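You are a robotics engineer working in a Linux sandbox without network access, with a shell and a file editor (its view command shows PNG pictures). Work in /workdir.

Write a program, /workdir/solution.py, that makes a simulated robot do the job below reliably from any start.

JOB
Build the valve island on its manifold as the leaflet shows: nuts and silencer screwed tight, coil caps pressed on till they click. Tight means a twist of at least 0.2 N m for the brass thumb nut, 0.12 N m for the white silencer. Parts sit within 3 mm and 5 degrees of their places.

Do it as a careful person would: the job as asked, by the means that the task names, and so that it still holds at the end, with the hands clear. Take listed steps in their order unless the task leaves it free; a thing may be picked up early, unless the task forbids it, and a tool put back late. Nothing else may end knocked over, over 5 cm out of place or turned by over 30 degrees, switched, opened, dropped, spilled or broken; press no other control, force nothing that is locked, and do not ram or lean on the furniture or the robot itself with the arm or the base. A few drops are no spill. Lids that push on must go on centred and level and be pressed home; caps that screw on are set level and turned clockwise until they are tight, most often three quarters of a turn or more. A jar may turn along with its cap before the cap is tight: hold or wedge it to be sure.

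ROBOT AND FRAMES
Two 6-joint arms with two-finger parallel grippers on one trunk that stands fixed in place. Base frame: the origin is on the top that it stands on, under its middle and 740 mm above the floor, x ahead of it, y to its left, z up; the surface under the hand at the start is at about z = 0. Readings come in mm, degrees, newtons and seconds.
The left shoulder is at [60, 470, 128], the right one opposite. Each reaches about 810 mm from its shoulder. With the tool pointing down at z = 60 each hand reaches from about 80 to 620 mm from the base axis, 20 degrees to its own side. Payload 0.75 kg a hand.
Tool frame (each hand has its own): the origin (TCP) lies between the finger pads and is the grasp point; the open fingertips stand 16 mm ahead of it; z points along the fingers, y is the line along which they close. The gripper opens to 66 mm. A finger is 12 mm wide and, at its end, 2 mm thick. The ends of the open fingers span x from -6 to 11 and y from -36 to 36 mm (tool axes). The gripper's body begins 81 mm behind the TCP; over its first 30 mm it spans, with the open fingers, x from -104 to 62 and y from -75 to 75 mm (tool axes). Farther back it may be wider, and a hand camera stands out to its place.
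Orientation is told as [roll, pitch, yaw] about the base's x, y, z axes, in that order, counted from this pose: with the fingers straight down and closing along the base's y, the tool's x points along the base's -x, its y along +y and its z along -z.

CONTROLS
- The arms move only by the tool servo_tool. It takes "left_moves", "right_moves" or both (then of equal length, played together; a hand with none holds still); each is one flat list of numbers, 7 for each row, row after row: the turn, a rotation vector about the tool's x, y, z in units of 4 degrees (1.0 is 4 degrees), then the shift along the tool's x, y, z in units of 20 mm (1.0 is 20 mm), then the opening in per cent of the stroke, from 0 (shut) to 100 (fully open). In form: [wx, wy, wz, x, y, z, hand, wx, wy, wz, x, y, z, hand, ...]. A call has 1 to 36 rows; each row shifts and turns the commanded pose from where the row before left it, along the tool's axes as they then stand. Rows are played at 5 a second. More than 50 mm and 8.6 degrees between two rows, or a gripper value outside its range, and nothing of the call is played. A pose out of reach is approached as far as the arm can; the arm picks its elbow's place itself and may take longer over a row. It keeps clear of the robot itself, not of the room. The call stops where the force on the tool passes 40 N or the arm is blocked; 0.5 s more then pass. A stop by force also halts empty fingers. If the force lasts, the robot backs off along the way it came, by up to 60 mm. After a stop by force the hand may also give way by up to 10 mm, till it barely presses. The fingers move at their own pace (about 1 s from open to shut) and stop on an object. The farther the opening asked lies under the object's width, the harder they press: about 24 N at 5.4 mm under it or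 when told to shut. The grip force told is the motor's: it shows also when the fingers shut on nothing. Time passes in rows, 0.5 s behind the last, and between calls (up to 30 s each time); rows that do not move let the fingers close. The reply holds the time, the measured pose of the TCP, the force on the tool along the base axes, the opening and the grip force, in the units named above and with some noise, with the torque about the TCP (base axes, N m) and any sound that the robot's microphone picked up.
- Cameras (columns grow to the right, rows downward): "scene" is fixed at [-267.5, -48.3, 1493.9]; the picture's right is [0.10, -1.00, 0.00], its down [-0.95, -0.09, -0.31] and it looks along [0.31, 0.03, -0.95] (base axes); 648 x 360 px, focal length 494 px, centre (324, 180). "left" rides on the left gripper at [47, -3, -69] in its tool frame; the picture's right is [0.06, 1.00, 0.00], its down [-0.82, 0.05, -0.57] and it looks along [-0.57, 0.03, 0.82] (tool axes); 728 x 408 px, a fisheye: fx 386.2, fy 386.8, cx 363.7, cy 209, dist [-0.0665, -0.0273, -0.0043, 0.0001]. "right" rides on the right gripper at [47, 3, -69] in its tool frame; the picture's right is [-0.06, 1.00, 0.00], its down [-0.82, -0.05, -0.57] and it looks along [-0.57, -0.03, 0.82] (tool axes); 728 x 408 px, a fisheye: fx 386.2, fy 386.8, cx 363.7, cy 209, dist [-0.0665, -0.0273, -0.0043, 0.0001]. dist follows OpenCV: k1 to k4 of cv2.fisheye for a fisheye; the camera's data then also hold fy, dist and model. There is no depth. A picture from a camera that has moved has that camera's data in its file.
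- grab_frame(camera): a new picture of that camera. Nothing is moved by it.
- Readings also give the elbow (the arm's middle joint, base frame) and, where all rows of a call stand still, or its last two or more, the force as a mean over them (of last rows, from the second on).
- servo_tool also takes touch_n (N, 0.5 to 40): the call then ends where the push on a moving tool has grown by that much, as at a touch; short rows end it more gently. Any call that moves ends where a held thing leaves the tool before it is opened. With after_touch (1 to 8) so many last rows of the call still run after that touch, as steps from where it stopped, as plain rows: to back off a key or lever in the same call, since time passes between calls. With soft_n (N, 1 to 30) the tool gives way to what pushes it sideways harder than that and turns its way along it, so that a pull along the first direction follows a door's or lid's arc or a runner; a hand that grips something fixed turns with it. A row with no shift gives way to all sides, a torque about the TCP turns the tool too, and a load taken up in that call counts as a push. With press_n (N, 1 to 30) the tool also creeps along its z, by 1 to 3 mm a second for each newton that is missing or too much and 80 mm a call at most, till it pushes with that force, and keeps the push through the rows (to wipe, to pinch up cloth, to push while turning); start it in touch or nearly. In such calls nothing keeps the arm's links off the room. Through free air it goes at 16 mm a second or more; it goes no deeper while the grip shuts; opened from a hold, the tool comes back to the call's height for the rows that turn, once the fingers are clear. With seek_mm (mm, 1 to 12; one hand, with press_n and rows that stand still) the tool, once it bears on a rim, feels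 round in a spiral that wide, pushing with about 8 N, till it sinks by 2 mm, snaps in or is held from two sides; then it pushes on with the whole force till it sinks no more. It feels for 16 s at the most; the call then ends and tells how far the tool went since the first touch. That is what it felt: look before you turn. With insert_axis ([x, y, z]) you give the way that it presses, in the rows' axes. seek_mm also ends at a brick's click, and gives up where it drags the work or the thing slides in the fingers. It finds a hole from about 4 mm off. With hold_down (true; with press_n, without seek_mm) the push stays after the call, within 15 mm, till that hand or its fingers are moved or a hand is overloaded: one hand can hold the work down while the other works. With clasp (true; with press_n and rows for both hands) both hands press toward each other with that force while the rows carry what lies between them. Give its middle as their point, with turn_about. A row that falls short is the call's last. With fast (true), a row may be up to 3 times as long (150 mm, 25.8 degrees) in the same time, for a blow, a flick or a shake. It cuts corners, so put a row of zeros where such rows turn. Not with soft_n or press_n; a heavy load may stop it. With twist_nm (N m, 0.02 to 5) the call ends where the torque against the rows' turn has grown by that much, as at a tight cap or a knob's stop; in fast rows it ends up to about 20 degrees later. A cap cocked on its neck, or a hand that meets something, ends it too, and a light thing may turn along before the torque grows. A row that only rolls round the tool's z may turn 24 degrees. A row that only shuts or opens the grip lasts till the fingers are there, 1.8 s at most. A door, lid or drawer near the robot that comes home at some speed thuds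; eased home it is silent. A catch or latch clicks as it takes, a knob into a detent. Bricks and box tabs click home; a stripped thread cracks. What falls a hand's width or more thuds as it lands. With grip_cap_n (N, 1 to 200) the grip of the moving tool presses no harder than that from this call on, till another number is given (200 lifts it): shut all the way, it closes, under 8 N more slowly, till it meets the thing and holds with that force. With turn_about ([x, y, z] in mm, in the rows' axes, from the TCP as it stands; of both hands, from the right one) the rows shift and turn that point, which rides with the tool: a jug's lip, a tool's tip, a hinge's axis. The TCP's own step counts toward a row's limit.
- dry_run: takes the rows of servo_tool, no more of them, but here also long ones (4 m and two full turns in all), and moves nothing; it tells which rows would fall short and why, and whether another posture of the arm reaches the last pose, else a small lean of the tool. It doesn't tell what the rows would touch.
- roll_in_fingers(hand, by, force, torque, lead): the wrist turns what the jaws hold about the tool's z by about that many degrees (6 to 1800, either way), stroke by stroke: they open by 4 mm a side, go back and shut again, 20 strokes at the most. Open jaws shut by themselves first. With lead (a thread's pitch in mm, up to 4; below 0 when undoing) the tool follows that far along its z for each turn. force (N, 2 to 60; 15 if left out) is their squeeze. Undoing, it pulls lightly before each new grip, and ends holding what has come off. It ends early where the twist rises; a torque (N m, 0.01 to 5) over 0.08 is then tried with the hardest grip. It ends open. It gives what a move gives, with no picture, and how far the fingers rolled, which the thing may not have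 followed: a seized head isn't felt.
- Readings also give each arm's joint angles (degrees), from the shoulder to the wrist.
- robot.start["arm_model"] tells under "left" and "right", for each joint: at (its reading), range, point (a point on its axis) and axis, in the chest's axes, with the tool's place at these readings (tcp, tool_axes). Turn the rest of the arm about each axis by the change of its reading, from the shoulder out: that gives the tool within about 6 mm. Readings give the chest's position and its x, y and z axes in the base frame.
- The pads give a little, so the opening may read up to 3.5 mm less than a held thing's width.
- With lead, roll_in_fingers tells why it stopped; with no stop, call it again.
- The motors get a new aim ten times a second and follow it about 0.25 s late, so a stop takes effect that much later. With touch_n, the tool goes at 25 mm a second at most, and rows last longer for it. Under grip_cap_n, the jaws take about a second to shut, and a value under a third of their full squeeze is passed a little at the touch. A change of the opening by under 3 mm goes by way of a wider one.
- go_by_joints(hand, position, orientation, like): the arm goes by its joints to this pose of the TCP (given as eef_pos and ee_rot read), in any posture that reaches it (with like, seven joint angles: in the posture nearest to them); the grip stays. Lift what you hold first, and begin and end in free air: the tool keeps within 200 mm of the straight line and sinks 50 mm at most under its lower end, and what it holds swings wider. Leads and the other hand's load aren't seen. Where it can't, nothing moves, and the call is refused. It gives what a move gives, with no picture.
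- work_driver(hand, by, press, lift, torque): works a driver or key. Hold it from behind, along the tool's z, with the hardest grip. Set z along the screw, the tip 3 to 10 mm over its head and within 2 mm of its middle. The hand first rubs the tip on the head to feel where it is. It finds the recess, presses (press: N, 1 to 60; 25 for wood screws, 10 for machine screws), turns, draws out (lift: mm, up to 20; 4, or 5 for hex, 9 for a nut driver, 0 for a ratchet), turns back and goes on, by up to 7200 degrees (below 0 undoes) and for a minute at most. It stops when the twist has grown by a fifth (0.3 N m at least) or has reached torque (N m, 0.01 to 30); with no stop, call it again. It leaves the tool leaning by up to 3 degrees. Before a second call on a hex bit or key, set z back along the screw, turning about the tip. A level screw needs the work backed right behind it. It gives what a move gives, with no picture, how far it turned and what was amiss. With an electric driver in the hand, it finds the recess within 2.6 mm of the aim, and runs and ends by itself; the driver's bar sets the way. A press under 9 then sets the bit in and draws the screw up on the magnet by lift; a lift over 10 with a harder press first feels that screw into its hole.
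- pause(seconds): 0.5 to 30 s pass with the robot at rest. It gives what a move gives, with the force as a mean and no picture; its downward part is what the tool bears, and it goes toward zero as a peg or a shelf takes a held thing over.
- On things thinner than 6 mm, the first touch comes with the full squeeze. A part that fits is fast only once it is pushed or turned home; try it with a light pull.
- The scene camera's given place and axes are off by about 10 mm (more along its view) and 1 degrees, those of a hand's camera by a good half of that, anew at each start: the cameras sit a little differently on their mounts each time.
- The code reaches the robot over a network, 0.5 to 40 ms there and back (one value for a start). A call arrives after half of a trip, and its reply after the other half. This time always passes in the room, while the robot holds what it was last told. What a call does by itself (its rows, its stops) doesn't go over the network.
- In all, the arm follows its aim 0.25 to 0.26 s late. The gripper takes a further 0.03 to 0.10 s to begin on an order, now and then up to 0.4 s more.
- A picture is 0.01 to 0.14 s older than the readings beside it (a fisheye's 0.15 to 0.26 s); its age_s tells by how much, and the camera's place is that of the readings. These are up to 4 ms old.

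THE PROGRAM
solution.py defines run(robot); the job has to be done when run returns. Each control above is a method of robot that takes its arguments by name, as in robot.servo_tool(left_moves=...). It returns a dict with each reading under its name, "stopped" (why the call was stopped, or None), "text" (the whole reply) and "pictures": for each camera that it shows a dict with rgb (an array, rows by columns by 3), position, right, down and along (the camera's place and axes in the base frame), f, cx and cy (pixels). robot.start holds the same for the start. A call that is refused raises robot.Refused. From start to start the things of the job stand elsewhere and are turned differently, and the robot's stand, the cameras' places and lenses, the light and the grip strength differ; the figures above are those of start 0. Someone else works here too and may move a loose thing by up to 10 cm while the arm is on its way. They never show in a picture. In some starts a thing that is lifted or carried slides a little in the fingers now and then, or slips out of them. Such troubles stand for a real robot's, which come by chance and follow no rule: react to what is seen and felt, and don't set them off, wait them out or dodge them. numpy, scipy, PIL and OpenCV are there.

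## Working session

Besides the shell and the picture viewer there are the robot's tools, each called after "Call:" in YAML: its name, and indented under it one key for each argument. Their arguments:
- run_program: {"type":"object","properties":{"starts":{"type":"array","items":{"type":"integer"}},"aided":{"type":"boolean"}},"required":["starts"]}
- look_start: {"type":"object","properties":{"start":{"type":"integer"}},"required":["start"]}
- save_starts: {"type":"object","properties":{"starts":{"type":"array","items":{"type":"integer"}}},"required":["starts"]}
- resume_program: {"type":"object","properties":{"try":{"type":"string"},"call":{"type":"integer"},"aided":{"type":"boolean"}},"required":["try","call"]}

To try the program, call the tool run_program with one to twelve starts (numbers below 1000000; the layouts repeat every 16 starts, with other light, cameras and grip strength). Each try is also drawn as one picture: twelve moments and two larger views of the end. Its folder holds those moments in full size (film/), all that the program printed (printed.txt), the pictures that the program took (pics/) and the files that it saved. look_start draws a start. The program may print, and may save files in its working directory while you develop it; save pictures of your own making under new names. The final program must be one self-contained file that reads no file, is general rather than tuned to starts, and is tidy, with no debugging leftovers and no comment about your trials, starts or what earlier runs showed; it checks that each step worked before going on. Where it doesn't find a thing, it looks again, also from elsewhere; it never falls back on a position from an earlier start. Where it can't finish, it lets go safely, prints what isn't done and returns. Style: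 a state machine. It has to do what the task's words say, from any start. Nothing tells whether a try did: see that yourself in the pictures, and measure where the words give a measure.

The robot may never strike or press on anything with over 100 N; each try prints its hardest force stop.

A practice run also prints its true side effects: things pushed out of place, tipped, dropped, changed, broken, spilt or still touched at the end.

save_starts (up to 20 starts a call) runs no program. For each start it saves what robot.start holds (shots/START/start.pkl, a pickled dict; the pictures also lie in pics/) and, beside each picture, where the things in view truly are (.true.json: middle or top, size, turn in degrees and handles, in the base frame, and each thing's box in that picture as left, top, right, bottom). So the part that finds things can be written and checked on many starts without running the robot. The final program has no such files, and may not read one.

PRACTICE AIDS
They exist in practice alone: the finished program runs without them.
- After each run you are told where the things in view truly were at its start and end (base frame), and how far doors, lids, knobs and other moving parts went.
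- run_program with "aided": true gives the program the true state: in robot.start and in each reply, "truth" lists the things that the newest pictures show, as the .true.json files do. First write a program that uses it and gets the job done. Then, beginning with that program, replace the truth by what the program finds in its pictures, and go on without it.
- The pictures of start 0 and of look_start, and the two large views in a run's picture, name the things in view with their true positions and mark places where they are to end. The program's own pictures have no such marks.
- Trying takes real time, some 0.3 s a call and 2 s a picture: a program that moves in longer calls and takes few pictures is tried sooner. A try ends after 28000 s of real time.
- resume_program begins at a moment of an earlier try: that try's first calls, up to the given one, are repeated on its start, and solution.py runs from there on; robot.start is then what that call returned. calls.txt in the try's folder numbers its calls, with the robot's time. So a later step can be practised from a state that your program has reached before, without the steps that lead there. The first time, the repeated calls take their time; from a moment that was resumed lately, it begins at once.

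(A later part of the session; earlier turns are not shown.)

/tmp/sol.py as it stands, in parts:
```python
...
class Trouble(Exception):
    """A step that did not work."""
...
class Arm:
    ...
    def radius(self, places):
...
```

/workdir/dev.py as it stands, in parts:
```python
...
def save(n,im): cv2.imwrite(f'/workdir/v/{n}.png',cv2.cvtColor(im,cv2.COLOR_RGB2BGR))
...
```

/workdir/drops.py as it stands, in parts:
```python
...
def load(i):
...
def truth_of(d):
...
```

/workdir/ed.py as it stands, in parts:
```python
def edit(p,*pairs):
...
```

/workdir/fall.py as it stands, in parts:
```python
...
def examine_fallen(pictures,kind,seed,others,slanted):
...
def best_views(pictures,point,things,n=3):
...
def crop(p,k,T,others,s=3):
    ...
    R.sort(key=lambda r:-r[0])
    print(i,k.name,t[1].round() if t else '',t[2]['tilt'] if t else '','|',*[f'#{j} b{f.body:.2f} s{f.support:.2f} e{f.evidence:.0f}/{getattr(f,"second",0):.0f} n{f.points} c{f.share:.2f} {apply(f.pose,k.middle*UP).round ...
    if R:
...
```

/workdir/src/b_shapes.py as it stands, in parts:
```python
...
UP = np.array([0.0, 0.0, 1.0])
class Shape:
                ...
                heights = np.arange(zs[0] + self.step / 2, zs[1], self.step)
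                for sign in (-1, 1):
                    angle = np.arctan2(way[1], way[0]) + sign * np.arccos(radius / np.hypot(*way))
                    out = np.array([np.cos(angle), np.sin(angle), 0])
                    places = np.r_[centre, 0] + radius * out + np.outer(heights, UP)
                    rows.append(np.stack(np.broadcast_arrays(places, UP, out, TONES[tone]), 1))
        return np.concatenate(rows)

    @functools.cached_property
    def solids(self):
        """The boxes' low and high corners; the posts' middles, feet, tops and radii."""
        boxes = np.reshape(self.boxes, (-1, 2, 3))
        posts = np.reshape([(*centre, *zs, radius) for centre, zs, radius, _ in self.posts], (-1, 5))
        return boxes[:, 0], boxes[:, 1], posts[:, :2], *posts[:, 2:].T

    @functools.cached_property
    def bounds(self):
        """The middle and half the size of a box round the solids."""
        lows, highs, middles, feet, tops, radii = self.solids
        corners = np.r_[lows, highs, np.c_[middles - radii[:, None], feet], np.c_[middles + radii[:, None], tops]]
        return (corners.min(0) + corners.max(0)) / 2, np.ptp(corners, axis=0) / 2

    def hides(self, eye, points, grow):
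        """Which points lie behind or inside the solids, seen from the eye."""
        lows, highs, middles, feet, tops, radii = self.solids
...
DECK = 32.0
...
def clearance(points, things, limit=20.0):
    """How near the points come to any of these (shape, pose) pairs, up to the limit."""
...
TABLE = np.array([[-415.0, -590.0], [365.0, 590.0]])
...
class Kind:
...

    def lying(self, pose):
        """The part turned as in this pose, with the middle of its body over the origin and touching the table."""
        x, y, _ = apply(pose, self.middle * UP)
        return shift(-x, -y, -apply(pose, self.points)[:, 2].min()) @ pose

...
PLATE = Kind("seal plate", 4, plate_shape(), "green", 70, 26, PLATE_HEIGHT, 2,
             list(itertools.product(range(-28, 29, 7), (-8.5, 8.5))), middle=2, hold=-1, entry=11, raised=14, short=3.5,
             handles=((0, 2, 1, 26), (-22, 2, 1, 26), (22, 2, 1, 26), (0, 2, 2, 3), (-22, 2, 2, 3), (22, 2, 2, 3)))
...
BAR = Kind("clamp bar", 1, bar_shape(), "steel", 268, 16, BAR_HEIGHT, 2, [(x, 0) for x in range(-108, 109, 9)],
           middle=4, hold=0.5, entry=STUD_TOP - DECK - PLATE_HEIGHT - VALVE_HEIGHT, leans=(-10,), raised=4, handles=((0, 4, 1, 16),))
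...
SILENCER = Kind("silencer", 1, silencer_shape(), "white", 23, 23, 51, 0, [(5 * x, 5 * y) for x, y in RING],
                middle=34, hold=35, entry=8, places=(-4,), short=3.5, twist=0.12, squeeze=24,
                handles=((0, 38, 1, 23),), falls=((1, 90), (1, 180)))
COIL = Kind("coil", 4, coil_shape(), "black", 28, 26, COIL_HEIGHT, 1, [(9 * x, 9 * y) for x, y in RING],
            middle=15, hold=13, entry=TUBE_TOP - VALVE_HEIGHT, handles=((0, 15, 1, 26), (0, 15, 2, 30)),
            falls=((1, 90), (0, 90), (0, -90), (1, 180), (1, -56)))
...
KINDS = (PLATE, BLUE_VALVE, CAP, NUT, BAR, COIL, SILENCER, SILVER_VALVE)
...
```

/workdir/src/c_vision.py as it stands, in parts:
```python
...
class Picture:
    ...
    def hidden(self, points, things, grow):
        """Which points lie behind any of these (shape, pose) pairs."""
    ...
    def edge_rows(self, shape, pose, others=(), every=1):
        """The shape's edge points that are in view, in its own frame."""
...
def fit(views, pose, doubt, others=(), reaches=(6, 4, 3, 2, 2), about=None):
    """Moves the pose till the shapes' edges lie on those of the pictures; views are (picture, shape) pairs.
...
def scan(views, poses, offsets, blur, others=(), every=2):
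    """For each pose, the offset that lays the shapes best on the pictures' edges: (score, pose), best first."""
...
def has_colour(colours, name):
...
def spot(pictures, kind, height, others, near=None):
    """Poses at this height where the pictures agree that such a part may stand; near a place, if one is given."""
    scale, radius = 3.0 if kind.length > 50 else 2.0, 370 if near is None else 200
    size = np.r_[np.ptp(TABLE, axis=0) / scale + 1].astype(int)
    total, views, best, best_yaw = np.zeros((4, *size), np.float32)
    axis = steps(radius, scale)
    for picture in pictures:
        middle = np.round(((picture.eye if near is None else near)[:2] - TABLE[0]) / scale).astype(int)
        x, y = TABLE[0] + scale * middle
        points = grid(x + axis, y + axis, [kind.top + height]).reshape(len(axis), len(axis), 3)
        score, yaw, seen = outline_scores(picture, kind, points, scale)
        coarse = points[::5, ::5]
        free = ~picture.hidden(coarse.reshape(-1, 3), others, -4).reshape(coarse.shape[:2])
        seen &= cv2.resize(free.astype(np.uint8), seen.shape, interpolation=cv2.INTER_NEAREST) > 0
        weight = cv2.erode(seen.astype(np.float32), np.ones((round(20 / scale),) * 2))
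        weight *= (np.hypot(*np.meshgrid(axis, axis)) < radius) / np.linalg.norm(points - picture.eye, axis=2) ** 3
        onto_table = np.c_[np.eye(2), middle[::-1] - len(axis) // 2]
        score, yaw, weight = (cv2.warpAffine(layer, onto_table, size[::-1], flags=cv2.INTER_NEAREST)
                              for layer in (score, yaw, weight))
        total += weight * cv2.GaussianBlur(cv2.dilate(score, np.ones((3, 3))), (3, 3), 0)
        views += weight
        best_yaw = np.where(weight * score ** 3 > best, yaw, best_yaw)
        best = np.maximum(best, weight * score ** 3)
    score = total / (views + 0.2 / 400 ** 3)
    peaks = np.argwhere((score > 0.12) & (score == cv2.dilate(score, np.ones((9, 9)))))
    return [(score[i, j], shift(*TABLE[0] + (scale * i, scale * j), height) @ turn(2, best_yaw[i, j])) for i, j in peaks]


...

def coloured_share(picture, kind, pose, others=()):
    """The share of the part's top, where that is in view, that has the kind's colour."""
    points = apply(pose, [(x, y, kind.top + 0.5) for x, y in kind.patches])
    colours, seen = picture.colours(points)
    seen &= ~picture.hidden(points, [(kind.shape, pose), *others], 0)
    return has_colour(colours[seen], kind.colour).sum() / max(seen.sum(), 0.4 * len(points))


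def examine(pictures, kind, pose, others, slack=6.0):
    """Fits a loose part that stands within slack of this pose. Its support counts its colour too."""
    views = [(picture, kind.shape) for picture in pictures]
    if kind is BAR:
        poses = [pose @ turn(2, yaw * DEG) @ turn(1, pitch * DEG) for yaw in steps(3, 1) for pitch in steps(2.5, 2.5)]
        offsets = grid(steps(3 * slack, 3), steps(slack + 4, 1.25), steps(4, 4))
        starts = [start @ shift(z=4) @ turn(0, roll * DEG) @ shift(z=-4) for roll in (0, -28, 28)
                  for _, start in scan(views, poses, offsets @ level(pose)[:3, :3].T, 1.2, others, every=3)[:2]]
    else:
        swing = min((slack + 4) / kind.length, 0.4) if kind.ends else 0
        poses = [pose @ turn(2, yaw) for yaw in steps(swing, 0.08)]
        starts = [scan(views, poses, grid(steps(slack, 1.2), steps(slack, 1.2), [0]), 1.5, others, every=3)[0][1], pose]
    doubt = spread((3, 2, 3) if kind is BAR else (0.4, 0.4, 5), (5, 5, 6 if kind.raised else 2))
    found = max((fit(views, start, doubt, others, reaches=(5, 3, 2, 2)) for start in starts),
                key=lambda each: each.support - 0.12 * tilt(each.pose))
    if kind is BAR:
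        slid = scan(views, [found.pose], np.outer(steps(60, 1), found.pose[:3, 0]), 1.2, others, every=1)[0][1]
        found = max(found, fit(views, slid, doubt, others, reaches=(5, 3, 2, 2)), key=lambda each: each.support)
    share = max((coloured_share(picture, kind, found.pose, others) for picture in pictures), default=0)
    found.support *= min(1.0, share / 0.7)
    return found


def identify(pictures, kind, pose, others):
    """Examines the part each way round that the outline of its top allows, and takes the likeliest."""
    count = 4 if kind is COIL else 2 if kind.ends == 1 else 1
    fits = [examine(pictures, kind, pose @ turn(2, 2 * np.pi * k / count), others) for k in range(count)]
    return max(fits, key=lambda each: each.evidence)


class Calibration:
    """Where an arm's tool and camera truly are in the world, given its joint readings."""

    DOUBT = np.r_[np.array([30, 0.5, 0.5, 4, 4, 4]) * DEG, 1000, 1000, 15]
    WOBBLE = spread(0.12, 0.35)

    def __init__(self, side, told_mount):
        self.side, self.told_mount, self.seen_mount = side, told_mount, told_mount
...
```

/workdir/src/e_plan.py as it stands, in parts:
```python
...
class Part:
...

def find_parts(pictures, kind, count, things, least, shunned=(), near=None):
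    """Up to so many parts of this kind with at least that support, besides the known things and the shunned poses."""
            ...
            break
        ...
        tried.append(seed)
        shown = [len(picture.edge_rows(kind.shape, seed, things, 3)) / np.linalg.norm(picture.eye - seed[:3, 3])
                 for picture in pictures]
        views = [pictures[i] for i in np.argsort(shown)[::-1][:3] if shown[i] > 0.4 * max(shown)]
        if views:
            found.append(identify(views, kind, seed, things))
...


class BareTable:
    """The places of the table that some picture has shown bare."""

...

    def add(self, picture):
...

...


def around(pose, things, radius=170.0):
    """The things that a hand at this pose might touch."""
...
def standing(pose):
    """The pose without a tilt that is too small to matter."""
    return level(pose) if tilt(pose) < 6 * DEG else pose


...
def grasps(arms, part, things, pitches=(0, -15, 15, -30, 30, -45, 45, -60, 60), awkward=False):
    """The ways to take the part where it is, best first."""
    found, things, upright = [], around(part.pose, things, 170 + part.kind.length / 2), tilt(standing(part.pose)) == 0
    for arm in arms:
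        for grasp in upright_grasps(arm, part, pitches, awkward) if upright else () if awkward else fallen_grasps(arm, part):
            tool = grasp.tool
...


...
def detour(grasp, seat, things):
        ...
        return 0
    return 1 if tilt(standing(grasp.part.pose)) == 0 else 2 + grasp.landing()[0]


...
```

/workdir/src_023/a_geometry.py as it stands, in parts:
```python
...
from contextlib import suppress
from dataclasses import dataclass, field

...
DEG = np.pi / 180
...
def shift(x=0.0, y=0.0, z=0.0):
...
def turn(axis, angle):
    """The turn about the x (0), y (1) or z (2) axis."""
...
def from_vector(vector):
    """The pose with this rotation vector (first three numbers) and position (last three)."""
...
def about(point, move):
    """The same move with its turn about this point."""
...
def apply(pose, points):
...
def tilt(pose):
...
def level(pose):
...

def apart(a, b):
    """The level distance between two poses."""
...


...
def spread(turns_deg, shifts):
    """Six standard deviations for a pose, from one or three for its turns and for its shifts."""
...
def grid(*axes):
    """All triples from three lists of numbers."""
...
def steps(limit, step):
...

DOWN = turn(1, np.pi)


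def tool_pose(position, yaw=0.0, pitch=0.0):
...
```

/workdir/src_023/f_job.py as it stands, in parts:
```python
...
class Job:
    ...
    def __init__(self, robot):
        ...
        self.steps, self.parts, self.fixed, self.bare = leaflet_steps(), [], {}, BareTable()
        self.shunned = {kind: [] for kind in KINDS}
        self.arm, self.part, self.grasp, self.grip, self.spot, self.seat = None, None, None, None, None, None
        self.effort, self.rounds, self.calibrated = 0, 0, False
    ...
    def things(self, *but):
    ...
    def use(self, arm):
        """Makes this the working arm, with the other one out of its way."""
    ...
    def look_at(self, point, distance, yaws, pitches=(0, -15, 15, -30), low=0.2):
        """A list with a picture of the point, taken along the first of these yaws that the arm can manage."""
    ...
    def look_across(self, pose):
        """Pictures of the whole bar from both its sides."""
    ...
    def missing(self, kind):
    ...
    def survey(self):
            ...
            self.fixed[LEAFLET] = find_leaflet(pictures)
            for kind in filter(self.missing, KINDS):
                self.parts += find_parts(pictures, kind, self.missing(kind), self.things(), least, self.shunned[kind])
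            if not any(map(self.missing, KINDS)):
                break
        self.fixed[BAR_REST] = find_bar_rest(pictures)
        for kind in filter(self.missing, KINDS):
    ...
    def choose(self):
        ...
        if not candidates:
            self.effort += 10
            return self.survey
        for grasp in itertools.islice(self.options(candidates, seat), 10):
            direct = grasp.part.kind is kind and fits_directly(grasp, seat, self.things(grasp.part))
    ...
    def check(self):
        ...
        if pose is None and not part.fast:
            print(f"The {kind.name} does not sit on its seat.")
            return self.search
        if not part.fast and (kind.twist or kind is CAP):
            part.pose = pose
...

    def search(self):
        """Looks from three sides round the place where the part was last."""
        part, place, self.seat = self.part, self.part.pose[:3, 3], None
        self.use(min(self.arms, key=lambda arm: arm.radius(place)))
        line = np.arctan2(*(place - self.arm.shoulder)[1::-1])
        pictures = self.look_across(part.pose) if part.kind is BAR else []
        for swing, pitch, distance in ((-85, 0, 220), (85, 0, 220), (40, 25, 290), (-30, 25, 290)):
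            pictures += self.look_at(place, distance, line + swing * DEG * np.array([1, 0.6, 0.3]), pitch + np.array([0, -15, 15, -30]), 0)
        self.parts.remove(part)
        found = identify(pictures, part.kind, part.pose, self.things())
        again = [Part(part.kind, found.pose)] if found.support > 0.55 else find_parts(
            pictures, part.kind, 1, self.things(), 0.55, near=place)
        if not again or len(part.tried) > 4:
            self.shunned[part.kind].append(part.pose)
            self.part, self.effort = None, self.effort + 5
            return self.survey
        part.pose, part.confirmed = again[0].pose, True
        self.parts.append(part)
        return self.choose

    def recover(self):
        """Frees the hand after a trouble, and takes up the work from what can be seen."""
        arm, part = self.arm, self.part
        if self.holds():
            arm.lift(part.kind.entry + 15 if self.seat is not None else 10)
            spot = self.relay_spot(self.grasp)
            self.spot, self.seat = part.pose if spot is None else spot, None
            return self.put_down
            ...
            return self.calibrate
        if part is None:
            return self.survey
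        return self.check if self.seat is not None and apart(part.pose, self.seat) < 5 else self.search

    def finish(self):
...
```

```bash
cd /workdir && python3 - <<'E'
from ed import edit
edit('a_geometry.py',
('''def apart(a, b):''','''def upright(pose):
    return tilt(pose) < 6 * DEG


def apart(a, b):'''),
('''DOWN = turn(1, np.pi)
''','''DOWN = turn(1, np.pi)
QUARTER_TURNS = [from_vector([*vector, 0, 0, 0]) for vector in Rotation.create_group("O").as_rotvec()]
'''))
edit('b_shapes.py',
('''    def lying(self, pose):''','''    @functools.cached_property
    def twins(self):
        """The turns that leave its main body much the same, but not the whole part."""
        size = np.array([self.length, self.width, self.top])
        turns = [each for each in QUARTER_TURNS if np.abs(np.abs(each[:3, :3]) @ size - size).max() < 5.5]
        different = {np.rint(each[:3, :3] if self.ends else each[:3, 2]).astype(int).tobytes(): each for each in turns}
        return [about(self.middle * UP, each) for each in different.values()]

    def lying(self, pose):'''))
edit('c_vision.py',
(('def coloured_share(','def examine('),'''def spot_fallen(pictures, kind, others, last):
    """Poses at any height where a dropped part may lie; those near the ground and its last pose, if any, score best."""
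    if kind is BAR:
        start = shift(x=-80) @ turn(2, np.pi / 2) if last is None else shift(z=-last[2, 3]) @ level(last)
        poses = [start @ turn(2, yaw * DEG) @ turn(1, pitch * DEG) for yaw in steps(16, 2) for pitch in steps(15, 3)]
        offsets = grid([0], steps(80, 2.5), np.arange(0, 70, 3.5)) @ start[:3, :3].T
        return scan([(picture, kind.shape) for picture in pictures], poses, offsets, 2.5, every=5)
    seeds, half = [], min(kind.top, kind.width) / 2
    outline = replace(kind, length=2 * (kind.top - kind.middle), ends=2) if kind is SILENCER else kind
    for height in (-40, -30, -20, -10, 0, 10, 21, DECK, 45, 59, 72):
        for score, pose in spot(pictures, outline, height, others, last) if 3 < kind.top + height < 95 else ():
            middle = apply(pose, [(kind.top - half) * UP])
            room = min(middle[0, 2], clearance(middle, others, 100))
            if room > max(half - 5, 0):
                cost = max(0, room - half - 8) / 100 + (0 if last is None else apart(pose, last) / 600)
                seeds.append((score - cost, pose))
    return seeds


def weigh_colour(found, pictures, kind, others):
    """Lowers a fit's support where too little of the part's top, or of a fallen one's body, has its colour."""
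    stands, share = tilt(found.pose) < 20 * DEG, 0.0
    points = apply(found.pose, [(x, y, kind.top + 0.5 if stands else kind.middle) for x, y in kind.patches])
    for picture in pictures:
        colours, seen = picture.colours(points)
        seen &= ~picture.hidden(points, [(kind.shape, found.pose)] * stands + others, 0)
        share = max(share, has_colour(colours[seen], kind.colour).sum() / max(seen.sum(), 0.4 * len(points)))
    return replace(found, support=found.support * min(1.0, share / (0.7 if stands else 0.5)))


'''),
('''    doubt = spread((3, 2, 3) if kind is BAR else (0.4, 0.4, 5), (5, 5, 6 if kind.raised else 2))
''','''    doubt = spread((3, 2, 3) if kind is BAR or not upright(pose) else (0.4, 0.4, 5), (5, 5, 6 if kind.raised else 2))
'''),
('''    share = max((coloured_share(picture, kind, found.pose, others) for picture in pictures), default=0)
    found.support *= min(1.0, share / 0.7)
    return found
''','''    return weigh_colour(found, pictures, kind, others)
'''),
('''    count = 4 if kind is COIL else 2 if kind.ends == 1 else 1
''','''    count = 1 if kind.ends != 1 or not upright(pose) else 4 if kind is COIL else 2
'''),
('''class Calibration:''','''def examine_fallen(pictures, kind, pose, others, slanted):
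    """Fits a part that lies flat on any side near this pose, or slanted too: first its body, then which way round it is."""
    views, middle = [(picture, kind.body) for picture in pictures], kind.middle * UP
    rolls, reach = range(0, 180 if kind is PLATE else 90 if kind.ends else 1, 30), max(9, kind.length / 5)
    turns = grid(range(0, 360, 18), (0, 25, 50, 75), rolls) if slanted else grid(range(0, 180, 15), (0, 90), [0])
    poses = [pose @ about(middle, turn(2, yaw) @ turn(1, pitch) @ turn(0, roll)) for yaw, pitch, roll in turns * DEG]
    fits = []
    for _, start in scan(views, poses, grid(*[steps(reach, reach / 3)] * 3), 3, others, every=3)[:6 if slanted else 2]:
        for size in (12, 12, 6, 6):
            poses = [start] + [start @ about(middle, turn(axis, way * size * DEG)) for axis in range(3) for way in (-1, 1)]
            start = scan(views, poses, grid(*[steps(size / 3, size / 6)] * 3), size / 4, others)[0][1]
        fits.append(fit(views, start, spread(8, 5), others))
    found = max(fits, key=lambda each: each.evidence)
    if found.support > 0.4:
        poses = [pose for pose in (found.pose @ twin for twin in kind.twins) if kind.falls or pose[2, 2] >= 0]
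        fits = [fit([(picture, kind.shape) for picture in pictures], pose, spread(5, 4), others) for pose in poses]
        found = max(fits, key=lambda each: each.evidence)
    return weigh_colour(found, pictures, kind, others)


class Calibration:'''),
("middle = np.round(((picture.eye if near is None else near)[:2] - TABLE[0]) / scale).astype(int)","middle = np.round(((picture.pose if near is None else near)[:2, 3] - TABLE[0]) / scale).astype(int)"),
("may stand; near a place, if one is given.","may stand; near a pose, if one is given."),
)
edit('a_geometry.py',("import dataclass, field","import dataclass, field, replace"))
edit('e_plan.py',
('''def find_parts(''','''def best_views(pictures, kind, pose, things):
    """Up to three of the pictures, which show a part at this pose largest."""
    shown = [len(picture.edge_rows(kind.shape, pose, things, 3)) / np.linalg.norm(picture.eye - pose[:3, 3]) for picture in pictures]
    return [pictures[i] for i in np.argsort(shown)[::-1][:3] if shown[i] > 0.4 * max(shown)]


def find_parts('''),
(('        shown = [len(picture.edge_rows(kind.shape, seed','        if views:'),'''        views = best_views(pictures, kind, seed, things)
'''),
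('''class BareTable:''','''def find_fallen(pictures, kind, things, last=None):
    """A list with the part that may have been dropped, however it lies; it is looked for near its last pose, if any."""
    seeds, found = [] if last is None else [last], []
    for _, seed in sorted(spot_fallen(pictures, kind, things, last), key=lambda seed: -seed[0]):
        if all(np.linalg.norm((seed - other)[:3, 3]) > 15 for other in seeds):
            seeds.append(seed)
    for seed, slanted in [(seed, False) for seed in seeds[:14]] + [(seed, True) for seed in seeds[:5] if kind is not BAR]:
        others = around(seed, things, 60 + kind.length / 2)
        views = best_views(pictures, kind, seed, others)
        if views and not any(each.support > 0.72 and each.evidence > 100 for each in found):
            found += [] if slanted else [identify(views, kind, seed, others)]
            found += [] if kind is BAR else [examine_fallen(views, kind, seed, others, slanted)]
    found = [each for each in found if each.support > 0.56 and each.evidence > 35]
    return [Part(kind, max(found, key=lambda each: each.evidence).pose, dropped=True)] if found else []


class BareTable:'''),
("return level(pose) if tilt(pose) < 6 * DEG else pose","return level(pose) if upright(pose) else pose"),
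('''    found, things, upright = [], around(part.pose, things, 170 + part.kind.length / 2), tilt(standing(part.pose)) == 0
''','''    found, things, stands = [], around(part.pose, things, 170 + part.kind.length / 2), upright(part.pose)
'''),
("awkward) if upright else () if awkward","awkward) if stands else () if awkward"),
("return 1 if tilt(standing(grasp.part.pose)) == 0 else","return 1 if upright(grasp.part.pose) else"),
)
edit('f_job.py',
('''            for kind in filter(self.missing, KINDS):
                self.parts += find_parts(pictures, kind, self.missing(kind), self.things(), least, self.shunned[kind])
''','''            for kind in filter(self.missing, KINDS):
                if kind in self.lost:
                    self.parts += find_fallen(pictures, kind, self.things())
                self.parts += find_parts(pictures, kind, self.missing(kind), self.things(), least, self.shunned[kind])
'''),
("        self.shunned = {kind: [] for kind in KINDS}\n","        self.shunned, self.lost = {kind: [] for kind in KINDS}, set()\n"),
('''            self.effort += 10
            return self.survey
''','''            self.lost.add(kind)
            self.effort += 10
            return self.survey
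'''),
('''            print(f"The {kind.name} does not sit on its seat.")
            return self.search
''','''            raise Trouble(f"the {kind.name} does not sit on its seat")
''') if 0 else ('''            print(f"The {kind.name} does not sit on its seat.")
''','''            print(f"The {kind.name} does not sit on its seat.")
            part.dropped = True
'''),
(('    def search(self):','    def recover(self):'),'''    def search(self):
        """Looks from four sides round the place where the part was last, and again from nearer if it has fallen far."""
        part, kind, self.seat = self.part, self.part.kind, None
        place, scale = apply(part.pose, kind.middle * UP), 0.75 if part.confirmed else 1
        self.use(min(self.arms, key=lambda arm: arm.radius(place)))
        line = np.arctan2(*(place - self.arm.shoulder)[1::-1])
        pictures = self.look_across(part.pose) if kind is BAR else []
        for swing, pitch, distance in ((-85, 0, 220), (85, 0, 220), (40, 25, 290), (-30, 25, 290)):
            yaws, pitches = line + swing * DEG * np.array([1, 0.6, 0.3]), pitch + np.array([0, -15, 15, -30])
            pictures += self.look_at(place, scale * distance, yaws, pitches, low=-0.1)
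        self.parts.remove(part)
        if part.dropped:
            again = find_fallen(pictures, kind, self.things(), part.pose)
        elif (found := identify(pictures, kind, part.pose, self.things())).support > 0.55:
            again = [Part(kind, found.pose)]
        else:
            again = find_parts(pictures, kind, 1, self.things(), 0.55, near=part.pose)
        if not again or len(part.tried) > 4:
            self.shunned[kind].append(part.pose)
            self.lost |= {kind} if part.dropped else set()
            self.part, self.effort = None, self.effort + 5
            return self.survey
        part.pose, part.confirmed = again[0].pose, True
        self.parts.append(part)
        return self.search if part.dropped and np.linalg.norm(apply(part.pose, kind.middle * UP) - place) > 30 else self.choose

'''),
('''        if part is None:
            return self.survey
        return self.check''','''        if part is None:
            return self.survey
        part.dropped = True
        return self.check'''),
)
E
cat > t45.py <<'E'
import sys
from drops import *
from fall import crop
FOUND={}
for i in map(int,sys.argv[1:]):
    d=load(i); t=truth_of(d); k=d.kind; t0=time.time(); last=d.pose
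    F=[]; ef=m.examine_fallen; idf=m.identify
    def rec(f,tag):
        def g(*a): r=f(*a); F.append((r,tag+('s' if a[-1] is True else ''),a[0])); return r
        return g
    m.examine_fallen=rec(ef,'f'); m.identify=rec(idf,'u')
    R=m.find_fallen(d.P,k,d.things,last); m.examine_fallen=ef; m.identify=idf
    G=sorted(enumerate(F),key=lambda x:-x[1][0].evidence)
    print(i,k.name,t[1].round() if t else '',t[2]['tilt'] if t else '','OK' if R else 'NONE','|',*[f'#{j}{tag} s{f.support:.2f} e{f.evidence:.0f} {apply(f.pose,k.middle*UP).round()} t{tilt(f.pose)/DEG:.0f} |' for j,(f,tag,V) in G[:2]],f'{time.time()-t0:.0f}s',flush=True)
    if G:
        f,tag,V=G[0][1]; im=crop(V[0],k,f.pose,d.things); cv2.putText(im,f'{i} {f.support:.2f}',(3,14),0,.5,(255,255,0),1,cv2.LINE_AA); save(f'f{i}',im)
    if R: np.save(f'/workdir/v/found{i}.npy',R[0].pose)
E
export OMP_NUM_THREADS=1 OPENBLAS_NUM_THREADS=1; (python3 t45.py $(seq 0 2 65) > /tmp/a.txt 2>&1 &  python3 t45.py $(seq 1 2 65) > /tmp/b.txt 2>&1 ; wait); sort -n /tmp/a.txt /tmp/b.txt
```

```text
                                    ~~~~~~~~~~~~~~~~~~~~~~~~~~~^~~~~~~~
                                    ~~~~~~~~~~~~~~~~~~~~~~~~~~~^~~~~~~~
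                                 ~~~~~~~~^^^^^^^^^^^^^^^^^^^^^^^^^^^
                                 ~~~~~~~~^^^^^^^^^^^^^^^^^^^^^^^^^^^
                 ~^^^^
                 ~^^^^
            ~~~~~~~^^^^^^^^^^^^^^^^^^^^^^^^^^^^^^^^^^^^^^^^^^^^^^^^^^^^^^^^^^^^^^^
            ~~~~~~~^^^^^^^^^^^^^^^^^^^^^^^^^^^^^^^^^^^^^^^^^^^^^^^^^^^^^^^^^^^^^^^
    R=m.find_fallen(d.P,k,d.things,last); m.examine_fallen=ef; m.identify=idf
    R=m.find_fallen(d.P,k,d.things,last); m.examine_fallen=ef; m.identify=idf
    def g(*a): r=f(*a); F.append((r,tag+('s' if a[-1] is True else ''),a[0])); return r
    def g(*a): r=f(*a); F.append((r,tag+('s' if a[-1] is True else ''),a[0])); return r
    fits = [examine(pictures, kind, pose @ turn(2, 2 * np.pi * k / count), others) for k in range(count)]
    fits = [examine(pictures, kind, pose @ turn(2, 2 * np.pi * k / count), others) for k in range(count)]
    found += [] if slanted else [identify(views, kind, seed, others)]
    found += [] if slanted else [identify(views, kind, seed, others)]
    return weigh_colour(found, pictures, kind, others)
    return weigh_colour(found, pictures, kind, others)
    seen &= ~picture.hidden(points, [(kind.shape, found.pose)] * stands + others, 0)
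    seen &= ~picture.hidden(points, [(kind.shape, found.pose)] * stands + others, 0)
  File "/workdir/src/c_vision.py", line 299, in weigh_colour
  File "/workdir/src/c_vision.py", line 299, in weigh_colour
  File "/workdir/src/c_vision.py", line 322, in examine
  File "/workdir/src/c_vision.py", line 322, in examine
  File "/workdir/src/c_vision.py", line 328, in identify
  File "/workdir/src/c_vision.py", line 328, in identify
  File "/workdir/src/e_plan.py", line 58, in find_fallen
  File "/workdir/src/e_plan.py", line 58, in find_fallen
  File "/workdir/t45.py", line 12, in <module>
  File "/workdir/t45.py", line 12, in <module>
  File "/workdir/t45.py", line 9, in g
  File "/workdir/t45.py", line 9, in g
Traceback (most recent call last):
Traceback (most recent call last):
TypeError: can't multiply sequence by non-int of type 'numpy.bool'
TypeError: can't multiply sequence by non-int of type 'numpy.bool'
```

```bash
cd /workdir && wc -l src/*.py && grep -n "stands" src/c_vision.py | head -30
```

```text
   158 src/a_geometry.py
   368 src/b_shapes.py
   407 src/c_vision.py
   202 src/d_arm.py
   313 src/e_plan.py
   554 src/f_job.py
  2002 total
295:    stands, share = tilt(found.pose) < 20 * DEG, 0.0
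296:    points = apply(found.pose, [(x, y, kind.top + 0.5 if stands else kind.middle) for x, y in kind.patches])
299:        seen &= ~picture.hidden(points, [(kind.shape, found.pose)] * stands + others, 0)
301:    return replace(found, support=found.support * min(1.0, share / (0.7 if stands else 0.5)))
305:    """Fits a loose part that stands within slack of this pose. Its support counts its colour too."""
```

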